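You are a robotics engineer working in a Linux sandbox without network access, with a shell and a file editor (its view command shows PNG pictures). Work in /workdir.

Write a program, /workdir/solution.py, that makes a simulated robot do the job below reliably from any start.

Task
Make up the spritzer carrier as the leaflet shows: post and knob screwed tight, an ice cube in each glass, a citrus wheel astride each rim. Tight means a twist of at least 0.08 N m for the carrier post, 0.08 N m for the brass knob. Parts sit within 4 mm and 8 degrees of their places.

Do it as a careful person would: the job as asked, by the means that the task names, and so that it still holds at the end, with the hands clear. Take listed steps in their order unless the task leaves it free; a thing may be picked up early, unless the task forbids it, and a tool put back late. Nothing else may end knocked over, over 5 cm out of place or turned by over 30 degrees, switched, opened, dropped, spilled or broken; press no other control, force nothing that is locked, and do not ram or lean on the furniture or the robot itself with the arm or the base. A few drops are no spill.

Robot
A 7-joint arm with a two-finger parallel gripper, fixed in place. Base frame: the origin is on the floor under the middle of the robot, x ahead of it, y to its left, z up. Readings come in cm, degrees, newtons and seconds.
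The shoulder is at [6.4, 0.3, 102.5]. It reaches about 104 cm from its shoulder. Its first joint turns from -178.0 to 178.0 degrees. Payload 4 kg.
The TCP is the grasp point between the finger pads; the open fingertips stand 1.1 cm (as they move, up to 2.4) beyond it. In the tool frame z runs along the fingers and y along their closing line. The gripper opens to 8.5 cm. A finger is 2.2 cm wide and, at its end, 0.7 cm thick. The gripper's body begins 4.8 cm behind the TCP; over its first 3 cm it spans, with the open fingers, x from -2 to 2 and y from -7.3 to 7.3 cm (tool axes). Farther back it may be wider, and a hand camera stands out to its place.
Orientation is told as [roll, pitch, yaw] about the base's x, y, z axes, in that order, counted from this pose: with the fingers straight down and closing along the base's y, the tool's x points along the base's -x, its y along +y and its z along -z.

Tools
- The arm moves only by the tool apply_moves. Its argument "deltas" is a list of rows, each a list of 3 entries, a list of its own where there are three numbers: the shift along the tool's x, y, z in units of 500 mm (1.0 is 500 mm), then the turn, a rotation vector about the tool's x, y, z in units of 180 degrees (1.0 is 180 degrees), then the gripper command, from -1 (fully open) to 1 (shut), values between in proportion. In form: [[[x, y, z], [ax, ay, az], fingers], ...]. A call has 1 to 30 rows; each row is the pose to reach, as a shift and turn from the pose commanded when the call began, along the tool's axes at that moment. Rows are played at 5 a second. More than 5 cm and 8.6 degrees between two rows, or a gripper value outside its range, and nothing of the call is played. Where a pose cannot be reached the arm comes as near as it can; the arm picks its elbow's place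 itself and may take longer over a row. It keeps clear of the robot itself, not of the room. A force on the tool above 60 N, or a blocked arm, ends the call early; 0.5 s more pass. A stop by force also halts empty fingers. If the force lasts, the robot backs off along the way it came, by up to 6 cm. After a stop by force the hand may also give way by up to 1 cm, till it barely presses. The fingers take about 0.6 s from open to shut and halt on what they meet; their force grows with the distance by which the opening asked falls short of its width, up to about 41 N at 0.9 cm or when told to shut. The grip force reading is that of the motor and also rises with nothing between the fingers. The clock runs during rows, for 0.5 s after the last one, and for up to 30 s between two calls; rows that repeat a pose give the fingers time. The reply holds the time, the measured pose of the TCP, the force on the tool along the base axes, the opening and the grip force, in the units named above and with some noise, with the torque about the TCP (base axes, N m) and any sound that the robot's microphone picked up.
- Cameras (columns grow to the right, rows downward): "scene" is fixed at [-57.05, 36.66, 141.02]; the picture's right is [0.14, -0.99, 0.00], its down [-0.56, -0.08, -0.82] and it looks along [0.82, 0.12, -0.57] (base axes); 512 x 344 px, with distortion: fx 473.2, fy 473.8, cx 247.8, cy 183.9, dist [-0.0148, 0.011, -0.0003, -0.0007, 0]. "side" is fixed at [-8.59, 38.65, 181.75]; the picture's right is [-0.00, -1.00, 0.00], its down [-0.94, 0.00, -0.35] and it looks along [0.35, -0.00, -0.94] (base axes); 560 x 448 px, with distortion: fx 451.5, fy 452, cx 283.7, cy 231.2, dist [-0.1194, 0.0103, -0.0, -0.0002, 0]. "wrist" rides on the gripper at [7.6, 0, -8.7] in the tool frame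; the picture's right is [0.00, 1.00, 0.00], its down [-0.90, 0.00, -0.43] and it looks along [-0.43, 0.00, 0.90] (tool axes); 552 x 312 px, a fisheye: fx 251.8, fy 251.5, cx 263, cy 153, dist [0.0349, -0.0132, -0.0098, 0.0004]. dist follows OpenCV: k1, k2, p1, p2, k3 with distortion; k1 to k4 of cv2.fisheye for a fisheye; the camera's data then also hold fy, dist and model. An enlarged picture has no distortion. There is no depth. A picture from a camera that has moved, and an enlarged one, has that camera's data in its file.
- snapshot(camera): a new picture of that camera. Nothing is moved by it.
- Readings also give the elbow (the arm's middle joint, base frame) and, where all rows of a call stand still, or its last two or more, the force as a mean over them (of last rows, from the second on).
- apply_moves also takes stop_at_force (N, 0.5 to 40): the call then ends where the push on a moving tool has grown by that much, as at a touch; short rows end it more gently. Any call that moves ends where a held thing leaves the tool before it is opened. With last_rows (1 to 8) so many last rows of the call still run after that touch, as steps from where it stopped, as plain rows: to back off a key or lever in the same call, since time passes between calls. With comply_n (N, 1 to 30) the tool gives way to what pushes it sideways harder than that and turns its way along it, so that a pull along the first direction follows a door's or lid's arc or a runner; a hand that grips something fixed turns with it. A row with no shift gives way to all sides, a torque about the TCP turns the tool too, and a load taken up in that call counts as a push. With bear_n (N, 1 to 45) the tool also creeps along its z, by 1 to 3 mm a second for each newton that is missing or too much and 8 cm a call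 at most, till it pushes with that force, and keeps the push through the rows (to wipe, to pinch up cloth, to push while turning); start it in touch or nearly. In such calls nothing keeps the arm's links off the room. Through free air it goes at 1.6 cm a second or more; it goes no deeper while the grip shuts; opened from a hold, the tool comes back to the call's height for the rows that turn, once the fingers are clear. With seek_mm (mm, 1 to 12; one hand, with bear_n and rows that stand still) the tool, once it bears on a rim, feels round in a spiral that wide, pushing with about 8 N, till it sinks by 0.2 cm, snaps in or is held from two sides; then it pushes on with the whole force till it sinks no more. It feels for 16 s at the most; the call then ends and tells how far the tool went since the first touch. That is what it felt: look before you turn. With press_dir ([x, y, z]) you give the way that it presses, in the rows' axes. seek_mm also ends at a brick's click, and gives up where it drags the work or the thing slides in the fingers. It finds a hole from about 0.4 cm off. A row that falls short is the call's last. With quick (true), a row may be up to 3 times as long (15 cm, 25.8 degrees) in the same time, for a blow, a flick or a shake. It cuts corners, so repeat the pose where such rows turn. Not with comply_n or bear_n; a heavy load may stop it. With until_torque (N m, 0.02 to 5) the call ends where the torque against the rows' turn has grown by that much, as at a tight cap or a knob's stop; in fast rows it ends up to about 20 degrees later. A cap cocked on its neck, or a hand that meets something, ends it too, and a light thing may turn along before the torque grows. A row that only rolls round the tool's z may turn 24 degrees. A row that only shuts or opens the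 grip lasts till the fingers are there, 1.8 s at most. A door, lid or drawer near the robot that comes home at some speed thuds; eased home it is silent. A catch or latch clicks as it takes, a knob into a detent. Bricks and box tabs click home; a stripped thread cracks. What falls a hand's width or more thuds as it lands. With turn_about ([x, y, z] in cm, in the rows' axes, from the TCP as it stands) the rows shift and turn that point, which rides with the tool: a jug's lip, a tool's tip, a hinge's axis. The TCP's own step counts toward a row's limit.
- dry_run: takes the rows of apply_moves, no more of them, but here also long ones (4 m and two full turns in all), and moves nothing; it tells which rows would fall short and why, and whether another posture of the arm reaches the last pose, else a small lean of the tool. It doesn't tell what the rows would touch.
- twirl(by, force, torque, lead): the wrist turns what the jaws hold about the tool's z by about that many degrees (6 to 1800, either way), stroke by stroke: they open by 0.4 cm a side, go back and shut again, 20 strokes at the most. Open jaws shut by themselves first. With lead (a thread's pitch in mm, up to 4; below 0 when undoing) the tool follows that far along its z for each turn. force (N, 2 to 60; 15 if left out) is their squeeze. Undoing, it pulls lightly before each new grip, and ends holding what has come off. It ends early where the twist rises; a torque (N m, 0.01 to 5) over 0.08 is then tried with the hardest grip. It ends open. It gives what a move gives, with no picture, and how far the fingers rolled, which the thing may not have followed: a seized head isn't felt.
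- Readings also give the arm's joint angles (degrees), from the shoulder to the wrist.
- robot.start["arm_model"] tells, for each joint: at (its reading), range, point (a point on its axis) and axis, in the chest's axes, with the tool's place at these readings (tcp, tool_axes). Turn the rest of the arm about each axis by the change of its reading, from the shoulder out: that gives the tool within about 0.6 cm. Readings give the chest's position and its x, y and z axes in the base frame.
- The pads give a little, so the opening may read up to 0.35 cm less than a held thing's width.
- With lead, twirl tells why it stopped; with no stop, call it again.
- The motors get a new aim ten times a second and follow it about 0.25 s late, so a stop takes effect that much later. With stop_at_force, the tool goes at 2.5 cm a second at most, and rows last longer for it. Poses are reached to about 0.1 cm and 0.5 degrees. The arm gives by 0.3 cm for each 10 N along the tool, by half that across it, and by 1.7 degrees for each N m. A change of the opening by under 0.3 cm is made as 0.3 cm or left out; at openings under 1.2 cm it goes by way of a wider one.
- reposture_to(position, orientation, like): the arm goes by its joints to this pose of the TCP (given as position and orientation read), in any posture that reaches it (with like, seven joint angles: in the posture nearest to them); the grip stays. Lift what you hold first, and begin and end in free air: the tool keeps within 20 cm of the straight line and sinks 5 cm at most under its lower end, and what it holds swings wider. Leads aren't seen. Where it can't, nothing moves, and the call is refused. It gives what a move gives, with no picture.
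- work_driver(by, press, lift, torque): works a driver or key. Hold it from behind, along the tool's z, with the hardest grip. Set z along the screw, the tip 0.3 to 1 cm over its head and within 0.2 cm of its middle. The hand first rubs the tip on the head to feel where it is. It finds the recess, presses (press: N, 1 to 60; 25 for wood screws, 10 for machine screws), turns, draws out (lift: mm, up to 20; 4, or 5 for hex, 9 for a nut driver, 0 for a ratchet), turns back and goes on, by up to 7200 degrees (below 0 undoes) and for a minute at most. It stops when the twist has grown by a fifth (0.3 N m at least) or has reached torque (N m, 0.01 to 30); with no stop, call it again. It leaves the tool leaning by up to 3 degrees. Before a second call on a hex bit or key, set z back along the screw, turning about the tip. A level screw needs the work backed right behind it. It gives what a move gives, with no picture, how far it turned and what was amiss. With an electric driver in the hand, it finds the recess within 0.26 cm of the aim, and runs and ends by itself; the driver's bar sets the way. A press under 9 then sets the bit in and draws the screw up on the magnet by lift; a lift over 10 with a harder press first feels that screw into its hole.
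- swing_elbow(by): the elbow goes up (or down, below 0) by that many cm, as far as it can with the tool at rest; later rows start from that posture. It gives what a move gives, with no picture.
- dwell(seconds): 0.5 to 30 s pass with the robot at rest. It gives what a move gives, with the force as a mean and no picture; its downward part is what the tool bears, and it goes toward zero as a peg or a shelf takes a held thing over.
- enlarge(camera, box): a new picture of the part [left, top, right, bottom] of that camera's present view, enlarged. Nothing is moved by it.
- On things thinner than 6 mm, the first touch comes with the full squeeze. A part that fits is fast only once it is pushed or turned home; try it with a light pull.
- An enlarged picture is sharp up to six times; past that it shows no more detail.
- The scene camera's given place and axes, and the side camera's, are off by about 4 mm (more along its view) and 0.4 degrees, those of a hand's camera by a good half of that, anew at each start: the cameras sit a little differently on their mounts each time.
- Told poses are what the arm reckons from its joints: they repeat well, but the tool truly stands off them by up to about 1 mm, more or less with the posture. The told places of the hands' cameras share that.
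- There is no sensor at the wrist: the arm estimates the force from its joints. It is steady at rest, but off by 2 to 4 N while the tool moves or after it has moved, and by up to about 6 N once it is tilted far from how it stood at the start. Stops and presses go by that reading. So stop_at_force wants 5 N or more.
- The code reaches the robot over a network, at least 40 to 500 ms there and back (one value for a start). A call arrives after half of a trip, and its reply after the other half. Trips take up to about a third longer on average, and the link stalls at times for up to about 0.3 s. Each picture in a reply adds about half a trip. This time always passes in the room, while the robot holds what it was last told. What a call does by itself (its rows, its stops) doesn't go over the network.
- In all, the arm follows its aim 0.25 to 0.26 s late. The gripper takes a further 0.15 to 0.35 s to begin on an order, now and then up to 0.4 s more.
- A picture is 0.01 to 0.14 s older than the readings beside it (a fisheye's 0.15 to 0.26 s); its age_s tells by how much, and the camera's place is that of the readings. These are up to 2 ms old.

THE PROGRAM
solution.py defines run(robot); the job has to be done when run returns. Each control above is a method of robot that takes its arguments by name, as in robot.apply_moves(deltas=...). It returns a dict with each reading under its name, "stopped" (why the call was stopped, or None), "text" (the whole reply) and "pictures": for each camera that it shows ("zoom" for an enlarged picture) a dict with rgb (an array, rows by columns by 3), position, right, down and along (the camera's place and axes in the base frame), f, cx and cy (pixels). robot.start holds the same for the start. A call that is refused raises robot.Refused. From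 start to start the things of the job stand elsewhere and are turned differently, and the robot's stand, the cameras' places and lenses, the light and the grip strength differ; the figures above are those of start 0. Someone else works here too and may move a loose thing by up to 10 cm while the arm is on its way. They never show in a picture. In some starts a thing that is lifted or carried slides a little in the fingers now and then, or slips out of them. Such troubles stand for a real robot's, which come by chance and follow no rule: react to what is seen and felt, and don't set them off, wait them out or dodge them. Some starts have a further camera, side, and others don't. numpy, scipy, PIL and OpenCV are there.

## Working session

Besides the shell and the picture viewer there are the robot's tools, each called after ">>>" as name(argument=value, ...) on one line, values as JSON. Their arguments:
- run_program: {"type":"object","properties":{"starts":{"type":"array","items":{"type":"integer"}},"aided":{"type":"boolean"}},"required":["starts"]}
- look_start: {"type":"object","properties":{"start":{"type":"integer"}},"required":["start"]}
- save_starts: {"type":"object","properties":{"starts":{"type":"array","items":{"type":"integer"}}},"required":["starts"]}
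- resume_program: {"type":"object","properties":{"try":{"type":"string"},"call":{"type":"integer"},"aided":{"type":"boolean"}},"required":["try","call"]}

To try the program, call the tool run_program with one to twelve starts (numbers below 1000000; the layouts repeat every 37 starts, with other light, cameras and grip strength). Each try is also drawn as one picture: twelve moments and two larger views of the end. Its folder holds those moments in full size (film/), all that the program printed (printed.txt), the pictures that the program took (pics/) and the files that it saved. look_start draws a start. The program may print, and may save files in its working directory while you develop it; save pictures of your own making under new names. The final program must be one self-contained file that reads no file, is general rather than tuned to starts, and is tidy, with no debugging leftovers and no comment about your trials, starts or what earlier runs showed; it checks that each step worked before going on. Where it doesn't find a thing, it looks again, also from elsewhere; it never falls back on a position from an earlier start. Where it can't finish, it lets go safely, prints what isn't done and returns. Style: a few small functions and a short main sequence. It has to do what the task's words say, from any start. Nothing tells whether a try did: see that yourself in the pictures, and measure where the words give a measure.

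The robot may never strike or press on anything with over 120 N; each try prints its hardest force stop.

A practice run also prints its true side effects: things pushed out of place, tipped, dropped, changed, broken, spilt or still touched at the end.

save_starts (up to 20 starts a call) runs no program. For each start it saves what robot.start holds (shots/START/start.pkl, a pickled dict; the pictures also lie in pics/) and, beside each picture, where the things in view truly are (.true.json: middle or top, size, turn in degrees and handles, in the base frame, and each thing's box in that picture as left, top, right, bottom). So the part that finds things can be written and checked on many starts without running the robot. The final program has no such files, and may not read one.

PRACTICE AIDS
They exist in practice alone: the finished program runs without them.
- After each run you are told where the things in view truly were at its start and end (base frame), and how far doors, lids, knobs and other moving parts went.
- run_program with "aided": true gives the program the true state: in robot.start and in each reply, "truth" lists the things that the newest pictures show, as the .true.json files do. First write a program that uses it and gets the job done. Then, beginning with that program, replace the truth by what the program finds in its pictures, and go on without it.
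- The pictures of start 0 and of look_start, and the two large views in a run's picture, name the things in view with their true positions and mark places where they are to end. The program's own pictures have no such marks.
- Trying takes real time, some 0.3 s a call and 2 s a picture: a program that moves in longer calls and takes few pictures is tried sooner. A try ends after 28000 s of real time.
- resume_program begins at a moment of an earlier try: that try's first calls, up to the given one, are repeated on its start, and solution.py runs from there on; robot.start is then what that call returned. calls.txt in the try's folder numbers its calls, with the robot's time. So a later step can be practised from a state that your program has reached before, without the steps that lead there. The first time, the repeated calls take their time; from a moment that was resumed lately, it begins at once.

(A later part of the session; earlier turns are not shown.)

>>> run_program(starts=[230,231,232,233,234,235,236,237,238,239,240,241])

```text
start 230: the program ran to its end; ended at 1483 s after 490 calls; force stops 0; side effects: none; picture: runs/090_start230/film.png
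truly, at the start (base frame, cm): spritzer carrier middle [42.3, 36.8, 76.0], turned -57.0 degrees; spritzer glass middle [13.2, 43.4, 78.2], turned -23.0 degrees; berry ice cube middle [45.4, 9.8, 75.9], turned -49.0 degrees; lime wheel middle [57.7, 21.8, 76.9], turned 54.0 degrees; spritzer glass middle [27.9, 48.6, 78.2], turned 146.0 degrees; berry ice cube middle [49.7, 5.7, 75.9], turned -45.0 degrees; lemon wheel middle [61.9, 18.8, 76.9], turned 54.0 degrees; spritzer glass middle [23.7, 68.0, 78.2], turned 45.0 degrees; berry ice cube middle [49.5, 14.1, 75.9], turned -41.0 degrees; lime wheel middle [66.1, 15.7, 76.9], turned 54.0 degrees; spritzer glass middle [16.8, 57.7, 78.2], turned 143.0 degrees; berry ice cube middle [53.9, 10.0, 75.9], turned -37.0 degrees; lemon wheel middle [70.2, 12.6, 76.9], turned 54.0 degrees; carrier post middle [20.3, 39.2, 75.4], turned -129.0 degrees; brass knob middle [38.0, 58.6, 75.6], turned -173.0 degrees; ice dish middle [49.6, 9.9, 74.6], turned -43.0 degrees
truly, at the end (base frame, cm): spritzer carrier middle [42.3, 36.9, 76.0], turned -57.0 degrees; spritzer glass middle [49.8, 35.4, 79.4], turned 101.0 degrees; berry ice cube middle [34.8, 38.4, 77.5], turned -57.0 degrees; lime wheel middle [52.5, 34.8, 83.0], turned -12.0 degrees; spritzer glass middle [43.8, 44.4, 79.4], turned -125.0 degrees; berry ice cube middle [40.6, 29.5, 77.5], turned -80.0 degrees; lemon wheel middle [44.3, 47.1, 83.0], turned 78.0 degrees; spritzer glass middle [40.7, 29.4, 79.4], turned 115.0 degrees; berry ice cube middle [49.8, 35.5, 77.5], turned -58.0 degrees; lime wheel middle [32.2, 39.0, 83.0], turned 168.0 degrees; spritzer glass middle [34.8, 38.5, 79.4], turned -94.0 degrees; berry ice cube middle [43.8, 44.4, 77.5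], turned -54.0 degrees; lemon wheel middle [40.3, 26.8, 83.0], turned -102.0 degrees; carrier post middle [42.3, 36.9, 83.6], turned 113.0 degrees; brass knob middle [42.3, 36.9, 91.0], turned -111.0 degrees; leaflet middle [64.2, 54.4, 87.3], turned -45.0 degrees
14 done 858 s  ['knob:close_on the knob is not in the fingers', 'glass:line_up DROP glass', 'cube:line_up DROP cube', 'centre_ice', 'turn_ice'] c 0.05/2 c 0.18/1 c 0.15/-1 c 0.07/2 w 0.08/-0 w 0.10/-0 w 0.04/0 w 0.04/-0

start 231: the program ran to its end; ended at 1532 s after 695 calls; force stops 0; side effects: none; picture: runs/090_start231/film.png
truly, at the start (base frame, cm): spritzer carrier middle [43.9, 38.0, 76.0], turned -51.0 degrees; spritzer glass middle [17.6, 74.8, 78.2], turned 115.0 degrees; berry ice cube middle [55.3, 21.7, 75.9], turned -79.0 degrees; lime wheel middle [64.8, 34.7, 76.9], turned 44.0 degrees; spritzer glass middle [24.4, 47.9, 78.2], turned -12.0 degrees; berry ice cube middle [57.0, 16.0, 75.9], turned -75.0 degrees; lemon wheel middle [68.4, 31.0, 76.9], turned 44.0 degrees; spritzer glass middle [31.9, 66.2, 78.2], turned 154.0 degrees; berry ice cube middle [61.1, 23.4, 75.9], turned -71.0 degrees; lime wheel middle [72.1, 27.2, 76.9], turned 44.0 degrees; spritzer glass middle [14.1, 54.2, 78.2], turned -30.0 degrees; berry ice cube middle [62.8, 17.7, 75.9], turned -67.0 degrees; lemon wheel middle [75.7, 23.5, 76.9], turned 44.0 degrees; carrier post middle [38.8, 55.7, 75.4], turned 28.0 degrees; brass knob middle [5.6, 59.3, 75.6], turned -97.0 degrees
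truly, at the end (base frame, cm): spritzer carrier middle [43.9, 38.0, 76.0], turned -59.0 degrees; spritzer glass middle [42.1, 30.7, 79.4], turned 67.0 degrees; berry ice cube middle [36.7, 39.9, 77.5], turned -150.0 degrees; lime wheel middle [54.0, 35.5, 83.0], turned -14.0 degrees; spritzer glass middle [45.7, 45.5, 79.4], turned 109.0 degrees; berry ice cube middle [51.3, 36.3, 77.5], turned -150.0 degrees; lemon wheel middle [46.4, 48.1, 83.0], turned 76.0 degrees; spritzer glass middle [36.6, 39.9, 79.4], turned 161.0 degrees; berry ice cube middle [42.0, 30.7, 77.5], turned 30.0 degrees; lime wheel middle [33.9, 40.5, 83.0], turned 166.0 degrees; spritzer glass middle [51.3, 36.1, 79.4], turned -3.0 degrees; berry ice cube middle [45.8, 45.4, 77.5], turned -59.0 degrees; lemon wheel middle [69.0, 16.9, 76.4], turned -139.0 degrees; carrier post middle [43.9, 38.0, 83.6], turned 140.0 degrees; brass knob middle [43.9, 38.0, 91.0], turned 21.0 degrees; ice dish middle [59.0, 19.7, 74.6], turned -74.0 degrees
13 done 943 s  ['cube:line_up DROP cube', 'centre_ice', 'turn_ice', 'lemon wheel:line_up DROP wheel', 'lemon wheel:put the wheel does not go into its place', 'lemon wheel:put the wheel does not go into its place', 'lemon wheel:put the wheel does not go into its place', 'lemon wheel:put the wheel does not go into its place', 'lemon wheel:put the wheel does not go into its place'] c 0.18/-0 c 0.16/-1 c 0.10/-1 c 0.08/-0 w 0.06/-0 w 0.00/0 w 0.05/0 w 0.09/0

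start 232: the program ran to its end; ended at 1101 s after 454 calls; force stops 0; side effects: none; picture: runs/090_start232/film.png
truly, at the start (base frame, cm): spritzer carrier middle [50.8, 37.2, 76.0], turned -46.0 degrees; spritzer glass middle [19.5, 58.1, 78.2], turned -54.0 degrees; berry ice cube middle [50.7, 14.2, 75.9], turned -64.0 degrees; lime wheel middle [66.1, 29.5, 76.9], turned 32.0 degrees; spritzer glass middle [22.7, 48.1, 78.2], turned -118.0 degrees; berry ice cube middle [53.9, 9.1, 75.9], turned -60.0 degrees; lemon wheel middle [68.8, 25.1, 76.9], turned 32.0 degrees; spritzer glass middle [34.5, 44.6, 78.2], turned 177.0 degrees; berry ice cube middle [55.8, 17.4, 75.9], turned -56.0 degrees; lime wheel middle [71.5, 20.6, 76.9], turned 32.0 degrees; spritzer glass middle [32.6, 58.1, 78.2], turned -149.0 degrees; berry ice cube middle [59.0, 12.3, 75.9], turned -52.0 degrees; lemon wheel middle [74.3, 16.2, 76.9], turned 32.0 degrees; carrier post middle [44.4, 59.7, 75.4], turned -44.0 degrees; brass knob middle [28.3, 39.0, 75.6], turned 49.0 degrees; ice dish middle [54.8, 13.3, 74.6], turned -58.0 degrees
truly, at the end (base frame, cm): spritzer carrier middle [50.6, 37.4, 76.0], turned -50.0 degrees; spritzer glass middle [42.9, 38.1, 79.4], turned -15.0 degrees; berry ice cube middle [58.2, 36.7, 77.5], turned 40.0 degrees; lime wheel middle [40.3, 38.4, 83.0], turned 175.0 degrees; spritzer glass middle [51.4, 45.0, 79.4], turned 133.0 degrees; berry ice cube middle [51.2, 45.1, 77.5], turned 42.0 degrees; lemon wheel middle [63.9, 34.5, 76.4], turned 48.0 degrees; spritzer glass middle [58.2, 36.8, 79.4], turned -144.0 degrees; berry ice cube middle [43.2, 38.1, 77.5], turned 129.0 degrees; lime wheel middle [60.9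, 36.4, 83.0], turned -5.0 degrees; spritzer glass middle [49.8, 29.7, 79.4], turned 163.0 degrees; berry ice cube middle [49.9, 29.6, 77.5], turned -47.0 degrees; lemon wheel middle [51.6, 47.7, 83.0], turned 84.0 degrees; carrier post middle [50.6, 37.4, 83.6], turned -179.0 degrees; brass knob middle [50.6, 37.4, 91.0], turned 104.0 degrees; leaflet middle [68.4, 56.4, 87.3], turned -45.0 degrees
13 done 679 s  ['lemon wheel:line_up DROP wheel', 'make_room', 'lemon wheel:make_room the lemon wheel is out of reach', 'make_room', 'lemon wheel:make_room the lemon wheel is out of reach', 'make_room', 'lemon wheel:make_room the lemon wheel is out of reach', 'make_room', 'lemon wheel:make_room the lemon wheel is out of reach', 'make_room', 'lemon wheel:make_room the lemon wheel is out of reach', 'make_room', 'lemon wheel:make_room the lemon wheel is out of reach'] c 0.15/-0 c 0.22/4 c 0.07/3 c 0.18/2 w 0.03/0 w 0.00/0 w 0.06/1 w 0.10/0

start 233: the program ran to its end; ended at 881 s after 314 calls; force stops 0; side effects: none; picture: runs/090_start233/film.png
truly, at the start (base frame, cm): spritzer carrier middle [42.2, 38.1, 76.0], turned -153.0 degrees; spritzer glass middle [28.7, 58.5, 78.2], turned 8.0 degrees; berry ice cube middle [48.4, 15.7, 75.9], turned -54.0 degrees; lime wheel middle [64.9, 35.0, 76.9], turned 16.0 degrees; spritzer glass middle [18.1, 45.4, 78.2], turned -162.0 degrees; berry ice cube middle [52.5, 11.2, 75.9], turned -50.0 degrees; lemon wheel middle [66.4, 30.0, 76.9], turned 16.0 degrees; spritzer glass middle [14.9, 70.7, 78.2], turned -146.0 degrees; berry ice cube middle [52.9, 19.7, 75.9], turned -46.0 degrees; lime wheel middle [67.8, 25.0, 76.9], turned 16.0 degrees; spritzer glass middle [8.2, 53.3, 78.2], turned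 -96.0 degrees; berry ice cube middle [56.9, 15.3, 75.9], turned -42.0 degrees; lemon wheel middle [69.3, 20.0, 76.9], turned 16.0 degrees; carrier post middle [41.6, 61.6, 75.4], turned 91.0 degrees; brass knob middle [35.6, 75.0, 75.6], turned -120.0 degrees
truly, at the end (base frame, cm): spritzer carrier middle [42.1, 38.1, 76.0], turned -157.0 degrees; spritzer glass middle [35.1, 41.0, 79.4], turned 32.0 degrees; berry ice cube middle [48.4, 15.7, 75.9], turned -54.0 degrees; lime wheel middle [64.9, 35.0, 76.9], turned 16.0 degrees; spritzer glass middle [44.9, 45.3, 79.4], turned -138.0 degrees; berry ice cube middle [52.5, 11.2, 75.9], turned -50.0 degrees; lemon wheel middle [66.4, 30.0, 76.9], turned 16.0 degrees; spritzer glass middle [11.1, 77.9, 76.9], turned -154.0 degrees; berry ice cube middle [52.9, 19.7, 75.9], turned -46.0 degrees; lime wheel middle [67.8, 25.0, 76.9], turned 16.0 degrees; spritzer glass middle [49.2, 35.3, 79.4], turned -73.0 degrees; berry ice cube middle [56.9, 15.3, 75.9], turned -42.0 degrees; lemon wheel middle [69.3, 20.0, 76.9], turned 16.0 degrees; carrier post middle [42.1, 38.1, 83.6], turned 150.0 degrees; brass knob middle [42.1, 38.1, 91.0], turned -43.0 degrees; leaflet middle [64.2, 61.4, 87.3], turned -45.0 degrees
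5 done 549 s  ['glass:line_up DROP glass', 'make_room', 'glass:make_room the glass is out of reach', 'make_room', 'glass:make_room the glass is out of reach', 'make_room', 'glass:make_room the glass is out of reach', 'make_room', 'glass:make_room the glass is out of reach', 'make_room', 'glass:make_room the glass is out of reach']

start 234: the program ran to its end; ended at 2064 s after 1178 calls; force stops 0; side effects: none; picture: runs/090_start234/film.png
truly, at the start (base frame, cm): spritzer carrier middle [27.3, 41.4, 76.0], turned 140.0 degrees; spritzer glass middle [46.4, 55.4, 78.2], turned -78.0 degrees; berry ice cube middle [40.9, 23.4, 75.9], turned -54.0 degrees; lime wheel middle [52.6, 43.9, 76.9], turned 33.0 degrees; spritzer glass middle [14.2, 55.5, 78.2], turned 149.0 degrees; berry ice cube middle [44.9, 19.0, 75.9], turned -50.0 degrees; lemon wheel middle [55.5, 39.5, 76.9], turned 33.0 degrees; spritzer glass middle [35.5, 65.6, 78.2], turned -127.0 degrees; berry ice cube middle [45.3, 27.4, 75.9], turned -46.0 degrees; lime wheel middle [58.3, 35.2, 76.9], turned 33.0 degrees; spritzer glass middle [36.2, 82.8, 78.2], turned 171.0 degrees; berry ice cube middle [49.3, 23.0, 75.9], turned -42.0 degrees; lemon wheel middle [61.2, 30.8, 76.9], turned 33.0 degrees; carrier post middle [21.8, 76.8, 75.4], turned -28.0 degrees; brass knob middle [38.6, 50.8, 75.6], turned 126.0 degrees; ice dish middle [45.1, 23.2, 74.6], turned -48.0 degrees
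truly, at the end (base frame, cm): spritzer carrier middle [27.3, 41.3, 76.0], turned 137.0 degrees; spritzer glass middle [34.9, 41.5, 79.4], turned 44.0 degrees; berry ice cube middle [27.4, 33.7, 77.5], turned 46.0 degrees; lime wheel middle [16.9, 41.0, 83.0], turned -178.0 degrees; spritzer glass middle [27.1, 48.9, 79.4], turned 107.0 degrees; berry ice cube middle [19.6, 41.1, 77.5], turned 135.0 degrees; lemon wheel middle [27.0, 51.6, 83.0], turned 92.0 degrees; spritzer glass middle [19.7, 41.0, 79.4], turned -115.0 degrees; berry ice cube middle [35.0, 41.5, 77.5], turned -44.0 degrees; lime wheel middle [37.7, 41.7, 83.0], turned 2.0 degrees; spritzer glass middle [27.5, 33.7, 79.4], turned -140.0 degrees; berry ice cube middle [27.0, 48.9, 77.5], turned -134.0 degrees; lemon wheel middle [27.5, 30.9, 83.0], turned -88.0 degrees; carrier post middle [27.3, 41.3, 83.6], turned -82.0 degrees; brass knob middle [27.3, 41.3, 91.0], turned -124.0 degrees; ice dish middle [45.1, 23.2, 74.6], turned -48.0 degrees
14 done 1307 s  ['centre_ice', 'turn_ice', 'centre_ice', 'centre_ice', 'lemon wheel:line_up DROP wheel', 'lime wheel:line_up DROP wheel', 'lemon wheel:fill no lemon wheel was found', 'lemon wheel:fill no lemon wheel was found', 'lemon wheel:fill no lemon wheel was found'] c 0.08/-1 c 0.15/-3 c 0.11/-1 c 0.02/-1 w 0.08/-0 w 0.01/0 w 0.11/-0 w 0.02/0

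start 235: the program ran to its end; ended at 1200 s after 483 calls; force stops 0; side effects: none; picture: runs/090_start235/film.png
truly, at the start (base frame, cm): spritzer carrier middle [31.9, 43.7, 76.0], turned 118.0 degrees; spritzer glass middle [12.8, 53.1, 78.2], turned 94.0 degrees; berry ice cube middle [41.7, 21.7, 75.9], turned -48.0 degrees; lime wheel middle [51.9, 34.8, 76.9], turned 55.0 degrees; spritzer glass middle [2.2, 69.8, 78.2], turned -161.0 degrees; berry ice cube middle [46.2, 17.7, 75.9], turned -44.0 degrees; lemon wheel middle [56.2, 31.9, 76.9], turned 55.0 degrees; spritzer glass middle [41.1, 59.8, 78.2], turned 90.0 degrees; berry ice cube middle [45.7, 26.1, 75.9], turned -40.0 degrees; lime wheel middle [60.5, 28.9, 76.9], turned 55.0 degrees; spritzer glass middle [33.0, 70.4, 78.2], turned 31.0 degrees; berry ice cube middle [50.2, 22.1, 75.9], turned -36.0 degrees; lemon wheel middle [64.8, 25.9, 76.9], turned 55.0 degrees; carrier post middle [52.3, 49.2, 75.4], turned 53.0 degrees; brass knob middle [24.1, 84.2, 75.6], turned -46.0 degrees
truly, at the end (base frame, cm): spritzer carrier middle [31.9, 43.7, 76.0], turned 118.0 degrees; spritzer glass middle [34.2, 51.0, 79.4], turned 122.0 degrees; berry ice cube middle [24.8, 46.1, 77.5], turned -59.0 degrees; lime wheel middle [41.8, 40.6, 83.0], turned -17.0 degrees; spritzer glass middle [24.6, 46.0, 79.4], turned -133.0 degrees; berry ice cube middle [34.1, 50.9, 77.5], turned 26.0 degrees; lemon wheel middle [35.0, 53.6, 83.0], turned 73.0 degrees; spritzer glass middle [39.3, 41.5, 79.4], turned 159.0 degrees; berry ice cube middle [39.4, 41.5, 77.5], turned 27.0 degrees; lime wheel middle [22.1, 46.8, 83.0], turned 162.0 degrees; spritzer glass middle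 [29.6, 36.4, 79.4], turned 29.0 degrees; berry ice cube middle [29.7, 36.4, 77.5], turned 140.0 degrees; lemon wheel middle [28.8, 33.7, 83.0], turned 73.0 degrees; carrier post middle [31.9, 43.7, 83.6], turned -63.0 degrees; brass knob middle [31.9, 43.7, 91.0], turned 153.0 degrees
14 done 729 s  ['knob:line_up DROP knob', 'centre_ice', 'cube:line_up DROP cube', 'centre_ice', 'turn_ice'] c 0.14/4 c 0.05/0 c 0.18/-0 c 0.15/-2 w 0.06/-0 w 0.09/0 w 0.05/0 w 0.05/0

start 236: the program ran to its end; ended at 1152 s after 453 calls; force stops 0; side effects: none; picture: runs/090_start236/film.png
truly, at the start (base frame, cm): spritzer carrier middle [43.0, 38.3, 76.0], turned -41.0 degrees; spritzer glass middle [18.8, 36.8, 78.2], turned -130.0 degrees; berry ice cube middle [48.9, 15.5, 75.9], turned -49.0 degrees; lime wheel middle [62.3, 32.8, 76.9], turned 31.0 degrees; spritzer glass middle [30.9, 27.4, 78.2], turned 97.0 degrees; berry ice cube middle [53.3, 11.4, 75.9], turned -45.0 degrees; lemon wheel middle [65.0, 28.3, 76.9], turned 31.0 degrees; spritzer glass middle [19.3, 74.1, 78.2], turned 152.0 degrees; berry ice cube middle [53.0, 19.9, 75.9], turned -41.0 degrees; lime wheel middle [67.7, 23.9, 76.9], turned 31.0 degrees; spritzer glass middle [6.2, 52.3, 78.2], turned 148.0 degrees; berry ice cube middle [57.4, 15.7, 75.9], turned -37.0 degrees; lemon wheel middle [70.4, 19.4, 76.9], turned 31.0 degrees; carrier post middle [29.4, 54.9, 75.4], turned -88.0 degrees; brass knob middle [10.3, 42.7, 75.6], turned -2.0 degrees; leaflet middle [59.5, 58.6, 87.3], turned -46.0 degrees
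truly, at the end (base frame, cm): spritzer carrier middle [43.0, 38.3, 76.0], turned -42.0 degrees; spritzer glass middle [42.7, 46.0, 79.4], turned -83.0 degrees; berry ice cube middle [42.6, 46.1, 77.5], turned -133.0 degrees; lime wheel middle [62.3, 32.8, 76.9], turned 31.0 degrees; spritzer glass middle [43.4, 30.8, 79.4], turned -125.0 degrees; berry ice cube middle [50.7, 38.7, 77.5], turned 48.0 degrees; lemon wheel middle [65.0, 28.3, 76.9], turned 31.0 degrees; spritzer glass middle [35.4, 38.0, 79.4], turned 160.0 degrees; berry ice cube middle [43.4, 30.7, 77.5], turned -41.0 degrees; lime wheel middle [67.7, 23.9, 76.9], turned 31.0 degrees; spritzer glass middle [50.6, 38.6, 79.4], turned -163.0 degrees; berry ice cube middle [51.4, 30.2, 75.4], turned -156.0 degrees; lemon wheel middle [70.4, 19.4, 76.9], turned 31.0 degrees; carrier post middle [43.0, 38.3, 83.6], turned 149.0 degrees; brass knob middle [43.0, 38.3, 91.0], turned 33.0 degrees; ice dish middle [53.2, 15.6, 74.6], turned -43.0 degrees
9 done 673 s  ['knob:line_up DROP knob', 'cube:line_up DROP cube', 'cube:close_on something is in the way of the cube', 'cube:close_on something is in the way of the cube', 'cube:close_on something is in the way of the cube', 'cube:close_on something is in the way of the cube', 'cube:close_on something is in the way of the cube'] c 0.00/0 c 0.01/1 c 0.10/0 c 0.23/-1

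start 237: the program ran to its end; ended at 1271 s after 423 calls; force stops 0; side effects: none; picture: runs/090_start237/film.png
truly, at the start (base frame, cm): spritzer carrier middle [42.9, 44.5, 76.0], turned -3.0 degrees; spritzer glass middle [34.8, 25.8, 78.2], turned -127.0 degrees; berry ice cube middle [52.5, 18.3, 75.9], turned -33.0 degrees; lime wheel middle [62.3, 35.5, 76.9], turned 45.0 degrees; spritzer glass middle [14.1, 48.3, 78.2], turned -150.0 degrees; berry ice cube middle [57.9, 15.6, 75.9], turned -29.0 degrees; lemon wheel middle [66.0, 31.8, 76.9], turned 45.0 degrees; spritzer glass middle [23.0, 37.1, 78.2], turned 78.0 degrees; berry ice cube middle [55.3, 23.7, 75.9], turned -25.0 degrees; lime wheel middle [69.7, 28.1, 76.9], turned 45.0 degrees; spritzer glass middle [31.9, 66.3, 78.2], turned -125.0 degrees; berry ice cube middle [60.6, 21.0, 75.9], turned -21.0 degrees; lemon wheel middle [73.3, 24.4, 76.9], turned 45.0 degrees; carrier post middle [17.4, 65.0, 75.4], turned 114.0 degrees; brass knob middle [27.5, 59.7, 75.6], turned 123.0 degrees; ice dish middle [56.6, 19.7, 74.6], turned -27.0 degrees
truly, at the end (base frame, cm): spritzer carrier middle [43.0, 44.5, 76.0], turned -5.0 degrees; spritzer glass middle [47.9, 38.7, 79.4], turned 49.0 degrees; berry ice cube middle [47.9, 38.6, 77.5], turned 87.0 degrees; lime wheel middle [50.9, 51.2, 83.0], turned 40.0 degrees; spritzer glass middle [48.8, 49.4, 79.4], turned -64.0 degrees; berry ice cube middle [38.2, 50.5, 77.5], turned -4.0 degrees; lemon wheel middle [36.4, 52.3, 83.0], turned 131.0 degrees; spritzer glass middle [38.1, 50.3, 79.4], turned -113.0 degrees; berry ice cube middle [37.1, 39.5, 77.5], turned 178.0 degrees; lime wheel middle [35.1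, 37.6, 83.0], turned 41.0 degrees; spritzer glass middle [37.1, 39.4, 79.4], turned -55.0 degrees; berry ice cube middle [48.9, 49.4, 77.5], turned -97.0 degrees; lemon wheel middle [49.7, 36.7, 83.0], turned -50.0 degrees; carrier post middle [43.0, 44.5, 83.6], turned 168.0 degrees; brass knob middle [43.0, 44.5, 91.0], turned -151.0 degrees; leaflet middle [67.7, 56.6, 87.3], turned -45.0 degrees
14 done 765 s  ['centre_ice', 'cube:line_up DROP cube', 'turn_ice', 'cube:line_up DROP cube'] c 0.07/3 c 0.03/2 c 0.08/-2 c 0.25/1 w 0.15/0 w 0.10/-0 w 0.02/0 w 0.12/0

start 238: the program ran to its end; ended at 1144 s after 439 calls; force stops 0; side effects: none; picture: runs/090_start238/film.png
truly, at the start (base frame, cm): spritzer carrier middle [41.1, 30.8, 76.0], turned -153.0 degrees; spritzer glass middle [14.9, 48.6, 78.2], turned 133.0 degrees; berry ice cube middle [52.7, 12.5, 75.9], turned -49.0 degrees; lime wheel middle [64.7, 25.1, 76.9], turned 64.0 degrees; spritzer glass middle [22.3, 69.8, 78.2], turned -48.0 degrees; berry ice cube middle [57.1, 8.4, 75.9], turned -45.0 degrees; lemon wheel middle [69.4, 22.8, 76.9], turned 64.0 degrees; spritzer glass middle [55.9, 43.0, 78.2], turned 151.0 degrees; berry ice cube middle [56.8, 16.9, 75.9], turned -41.0 degrees; lime wheel middle [74.1, 20.5, 76.9], turned 64.0 degrees; spritzer glass middle [29.2, 50.9, 78.2], turned -118.0 degrees; berry ice cube middle [61.2, 12.8, 75.9], turned -37.0 degrees; lemon wheel middle [78.7, 18.2, 76.9], turned 64.0 degrees; carrier post middle [42.6, 62.5, 75.4], turned 134.0 degrees; brass knob middle [44.1, 50.5, 75.6], turned 134.0 degrees; ice dish middle [56.9, 12.6, 74.6], turned -43.0 degrees
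truly, at the end (base frame, cm): spritzer carrier middle [41.1, 30.6, 76.0], turned -155.0 degrees; spritzer glass middle [43.8, 37.7, 79.4], turned 156.0 degrees; berry ice cube middle [34.0, 33.4, 77.5], turned 23.0 degrees; lime wheel middle [44.7, 40.2, 83.0], turned 70.0 degrees; spritzer glass middle [38.5, 23.5, 79.4], turned -53.0 degrees; berry ice cube middle [48.3, 27.9, 77.5], turned -155.0 degrees; lemon wheel middle [50.9, 27.0, 83.0], turned -21.0 degrees; spritzer glass middle [34.1, 33.3, 79.4], turned -95.0 degrees; berry ice cube middle [38.5, 23.5, 77.5], turned 24.0 degrees; lime wheel middle [37.4, 20.9, 83.0], turned 70.0 degrees; spritzer glass middle [48.3, 28.0, 79.4], turned -3.0 degrees; berry ice cube middle [43.8, 37.7, 77.5], turned -68.0 degrees; lemon wheel middle [31.5, 34.2, 83.0], turned -21.0 degrees; carrier post middle [41.1, 30.6, 83.6], turned -75.0 degrees; brass knob middle [41.1, 30.6, 91.0], turned -107.0 degrees; ice dish middle [56.9, 12.6, 74.6], turned -43.0 degrees
14 done 750 s  ['glass:line_up DROP glass', 'centre_ice', 'lemon wheel:line_up DROP wheel'] c 0.13/-4 c 0.03/-1 c 0.02/0 c 0.03/1 w 0.11/0 w 0.07/-0 w 0.06/0 w 0.06/-0

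start 239: the program ran to its end; ended at 1789 s after 832 calls; force stops 0; side effects: none; picture: runs/090_start239/film.png
truly, at the start (base frame, cm): spritzer carrier middle [31.0, 46.7, 76.0], turned 141.0 degrees; spritzer glass middle [16.3, 65.7, 78.2], turned 149.0 degrees; berry ice cube middle [35.8, 24.5, 75.9], turned -36.0 degrees; lime wheel middle [56.7, 38.0, 76.9], turned 23.0 degrees; spritzer glass middle [7.3, 57.7, 78.2], turned -32.0 degrees; berry ice cube middle [41.0, 21.6, 75.9], turned -32.0 degrees; lemon wheel middle [58.7, 33.3, 76.9], turned 23.0 degrees; spritzer glass middle [19.4, 57.6, 78.2], turned -45.0 degrees; berry ice cube middle [38.8, 29.7, 75.9], turned -28.0 degrees; lime wheel middle [60.8, 28.5, 76.9], turned 23.0 degrees; spritzer glass middle [-2.3, 60.5, 78.2], turned -54.0 degrees; berry ice cube middle [44.0, 26.8, 75.9], turned -24.0 degrees; lemon wheel middle [62.9, 23.7, 76.9], turned 23.0 degrees; carrier post middle [25.6, 78.3, 75.4], turned -5.0 degrees; brass knob middle [30.2, 67.5, 75.6], turned -83.0 degrees; ice dish middle [39.9, 25.7, 74.6], turned -30.0 degrees
truly, at the end (base frame, cm): spritzer carrier middle [30.9, 46.7, 76.0], turned 134.0 degrees; spritzer glass middle [30.8, 39.1, 79.4], turned -77.0 degrees; berry ice cube middle [30.7, 39.1, 77.5], turned 44.0 degrees; lime wheel middle [20.5, 46.9, 83.0], turned 179.0 degrees; spritzer glass middle [30.9, 54.3, 79.4], turned 102.0 degrees; berry ice cube middle [23.3, 46.8, 77.5], turned -49.0 degrees; lemon wheel middle [31.1, 57.1, 83.0], turned 89.0 degrees; spritzer glass middle [23.3, 46.9, 79.4], turned 170.0 degrees; berry ice cube middle [38.4, 46.8, 77.5], turned -136.0 degrees; lime wheel middle [41.3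, 46.6, 83.0], turned -1.0 degrees; spritzer glass middle [38.6, 46.7, 79.4], turned -76.0 degrees; berry ice cube middle [31.0, 54.3, 77.5], turned -135.0 degrees; lemon wheel middle [30.8, 36.4, 83.0], turned 89.0 degrees; carrier post middle [30.9, 46.7, 83.6], turned -54.0 degrees; brass knob middle [30.9, 46.7, 91.0], turned -104.0 degrees; ice dish middle [39.9, 25.6, 74.6], turned -30.0 degrees
14 done 1033 s  ['post:close_on the post is not in the fingers', 'knob:set_aside the thing has slipped from the fingers', 'knob:fill no knob was found', 'make_room', 'centre_ice', 'turn_ice', 'lemon wheel:line_up DROP wheel', 'lime wheel:line_up the thing has slipped from the fingers', 'lemon wheel:line_up DROP wheel', 'make_room', 'lemon wheel:line_up the thing has slipped from the fingers'] c 0.09/-3 c 0.10/-0 c 0.17/0 c 0.07/-0 w 0.08/-0 w 0.08/-0 w 0.02/-0 w 0.05/-0

start 240: the program ran to its end; ended at 2168 s after 1297 calls; force stops 0; side effects: none; picture: runs/090_start240/film.png
truly, at the start (base frame, cm): spritzer carrier middle [28.9, 28.7, 76.0], turned -136.0 degrees; spritzer glass middle [27.7, 53.1, 78.2], turned 164.0 degrees; berry ice cube middle [39.8, 10.0, 75.9], turned -35.0 degrees; lime wheel middle [50.6, 26.7, 76.9], turned 51.0 degrees; spritzer glass middle [6.8, 44.6, 78.2], turned -165.0 degrees; berry ice cube middle [45.0, 7.1, 75.9], turned -31.0 degrees; lemon wheel middle [54.6, 23.4, 76.9], turned 51.0 degrees; spritzer glass middle [43.1, 40.3, 78.2], turned -139.0 degrees; berry ice cube middle [42.7, 15.2, 75.9], turned -27.0 degrees; lime wheel middle [58.6, 20.1, 76.9], turned 51.0 degrees; spritzer glass middle [8.5, 64.2, 78.2], turned -6.0 degrees; berry ice cube middle [48.0, 12.3, 75.9], turned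 -23.0 degrees; lemon wheel middle [62.7, 16.9, 76.9], turned 51.0 degrees; carrier post middle [19.1, 48.7, 75.4], turned -46.0 degrees; brass knob middle [15.8, 39.3, 75.6], turned -82.0 degrees; ice dish middle [43.9, 11.1, 74.6], turned -29.0 degrees
truly, at the end (base frame, cm): spritzer carrier middle [28.8, 28.6, 76.0], turned -138.0 degrees; spritzer glass middle [21.2, 28.9, 79.4], turned -144.0 degrees; berry ice cube middle [28.5, 21.1, 77.5], turned 42.0 degrees; lime wheel middle [29.3, 38.9, 83.0], turned 87.0 degrees; spritzer glass middle [29.1, 36.2, 79.4], turned 154.0 degrees; berry ice cube middle [29.1, 36.3, 77.5], turned -138.0 degrees; lemon wheel middle [44.5, 28.0, 76.4], turned 24.0 degrees; spritzer glass middle [36.4, 28.3, 79.4], turned -1.0 degrees; berry ice cube middle [21.1, 29.0, 77.5], turned 41.0 degrees; lime wheel middle [58.6, 20.1, 76.9], turned 51.0 degrees; spritzer glass middle [28.4, 20.9, 79.4], turned -54.0 degrees; berry ice cube middle [36.5, 28.2, 77.5], turned 132.0 degrees; lemon wheel middle [39.1, 28.0, 83.0], turned -3.0 degrees; carrier post middle [28.8, 28.6, 83.6], turned 141.0 degrees; brass knob middle [28.8, 28.6, 91.0], turned 47.0 degrees
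12 done 1271 s  ['centre_ice', 'turn_ice', 'turn_ice', 'centre_ice', 'turn_ice', 'lemon wheel:line_up DROP wheel', 'lemon wheel:fill no lemon wheel was found', 'lemon wheel:fill no lemon wheel was found', 'lemon wheel:fill no lemon wheel was found', 'lemon wheel:fill no lemon wheel was found', 'lemon wheel:fill no lemon wheel was found', 'lemon wheel:fill no lemon wheel was found'] c 0.16/-0 c 0.11/-1 c 0.15/0 c 0.07/0 w 0.05/-0 w 0.00/0 w 0.00/0 w 0.09/0

start 241: the program ran to its end; ended at 2116 s after 1339 calls; force stops 0; side effects: none; picture: runs/090_start241/film.png
truly, at the start (base frame, cm): spritzer carrier middle [44.0, 41.1, 76.0], turned 29.0 degrees; spritzer glass middle [36.4, 23.8, 78.2], turned 107.0 degrees; berry ice cube middle [51.3, 13.4, 75.9], turned -37.0 degrees; lime wheel middle [64.3, 26.7, 76.9], turned 54.0 degrees; spritzer glass middle [15.0, 60.1, 78.2], turned -56.0 degrees; berry ice cube middle [56.4, 10.4, 75.9], turned -33.0 degrees; lemon wheel middle [68.5, 23.7, 76.9], turned 54.0 degrees; spritzer glass middle [28.9, 51.4, 78.2], turned 86.0 degrees; berry ice cube middle [54.3, 18.6, 75.9], turned -29.0 degrees; lime wheel middle [72.7, 20.7, 76.9], turned 54.0 degrees; spritzer glass middle [22.8, 38.5, 78.2], turned -135.0 degrees; berry ice cube middle [59.5, 15.5, 75.9], turned -25.0 degrees; lemon wheel middle [76.9, 17.6, 76.9], turned 54.0 degrees; carrier post middle [44.3, 62.0, 75.4], turned -47.0 degrees; brass knob middle [32.9, 63.8, 75.6], turned -121.0 degrees; ice dish middle [55.4, 14.5, 74.6], turned -31.0 degrees
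truly, at the end (base frame, cm): spritzer carrier middle [44.0, 41.2, 76.0], turned 29.0 degrees; spritzer glass middle [51.4, 39.2, 79.4], turned 130.0 degrees; berry ice cube middle [51.3, 13.4, 75.9], turned -37.0 degrees; lime wheel middle [64.3, 26.7, 76.9], turned 54.0 degrees; spritzer glass middle [36.7, 43.4, 79.4], turned 63.0 degrees; berry ice cube middle [56.4, 10.4, 75.9], turned -33.0 degrees; lemon wheel middle [68.5, 23.7, 76.9], turned 54.0 degrees; spritzer glass middle [46.2, 48.6, 79.4], turned 115.0 degrees; berry ice cube middle [54.3, 18.6, 75.9], turned -29.0 degrees; lime wheel middle [72.7, 20.7, 76.9], turned 54.0 degrees; spritzer glass middle [58.7, 42.1, 78.3], turned -93.0 degrees; berry ice cube middle [59.5, 15.5, 75.9], turned -25.0 degrees; lemon wheel middle [76.9, 17.6, 76.9], turned 54.0 degrees; carrier post middle [44.0, 41.2, 83.6], turned -90.0 degrees; brass knob middle [44.0, 41.2, 91.0], turned -23.0 degrees
5 done 1285 s  ['glass:line_up DROP glass', 'glass:close_on the glass is not in the fingers', 'glass:fill no glass was found', 'glass:fill no glass was found', 'glass:fill no glass was found', 'glass:fill no glass was found', 'glass:fill no glass was found', 'glass:fill no glass was found']
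```

```bash
cd /workdir && cat build.sh && ./build.sh final && wc -l src/*.py final.py solution.py && ls runs | tail -15
```

```text
#!/bin/sh
cd /workdir; cat src/?_*.py > final.py
if [ "$1" = final ]; then cp final.py solution.py; else cat final.py tmp/dev.py $1 > solution.py; fi
python3 -c "exec(compile(open('solution.py').read(),'s','exec'))" && wc -l final.py
1562 final.py
   103 src/a_geom.py
    57 src/b_shapes.py
   285 src/c_vision.py
   301 src/d_plan.py
   123 src/e_arm.py
   299 src/f_scene.py
   394 src/g_job.py
  1562 final.py
  1562 solution.py
  4686 total
089_start239
089_start240
089_start241
090_start230
090_start231
090_start232
090_start233
090_start234
090_start235
090_start236
090_start237
090_start238
090_start239
090_start240
090_start241
```

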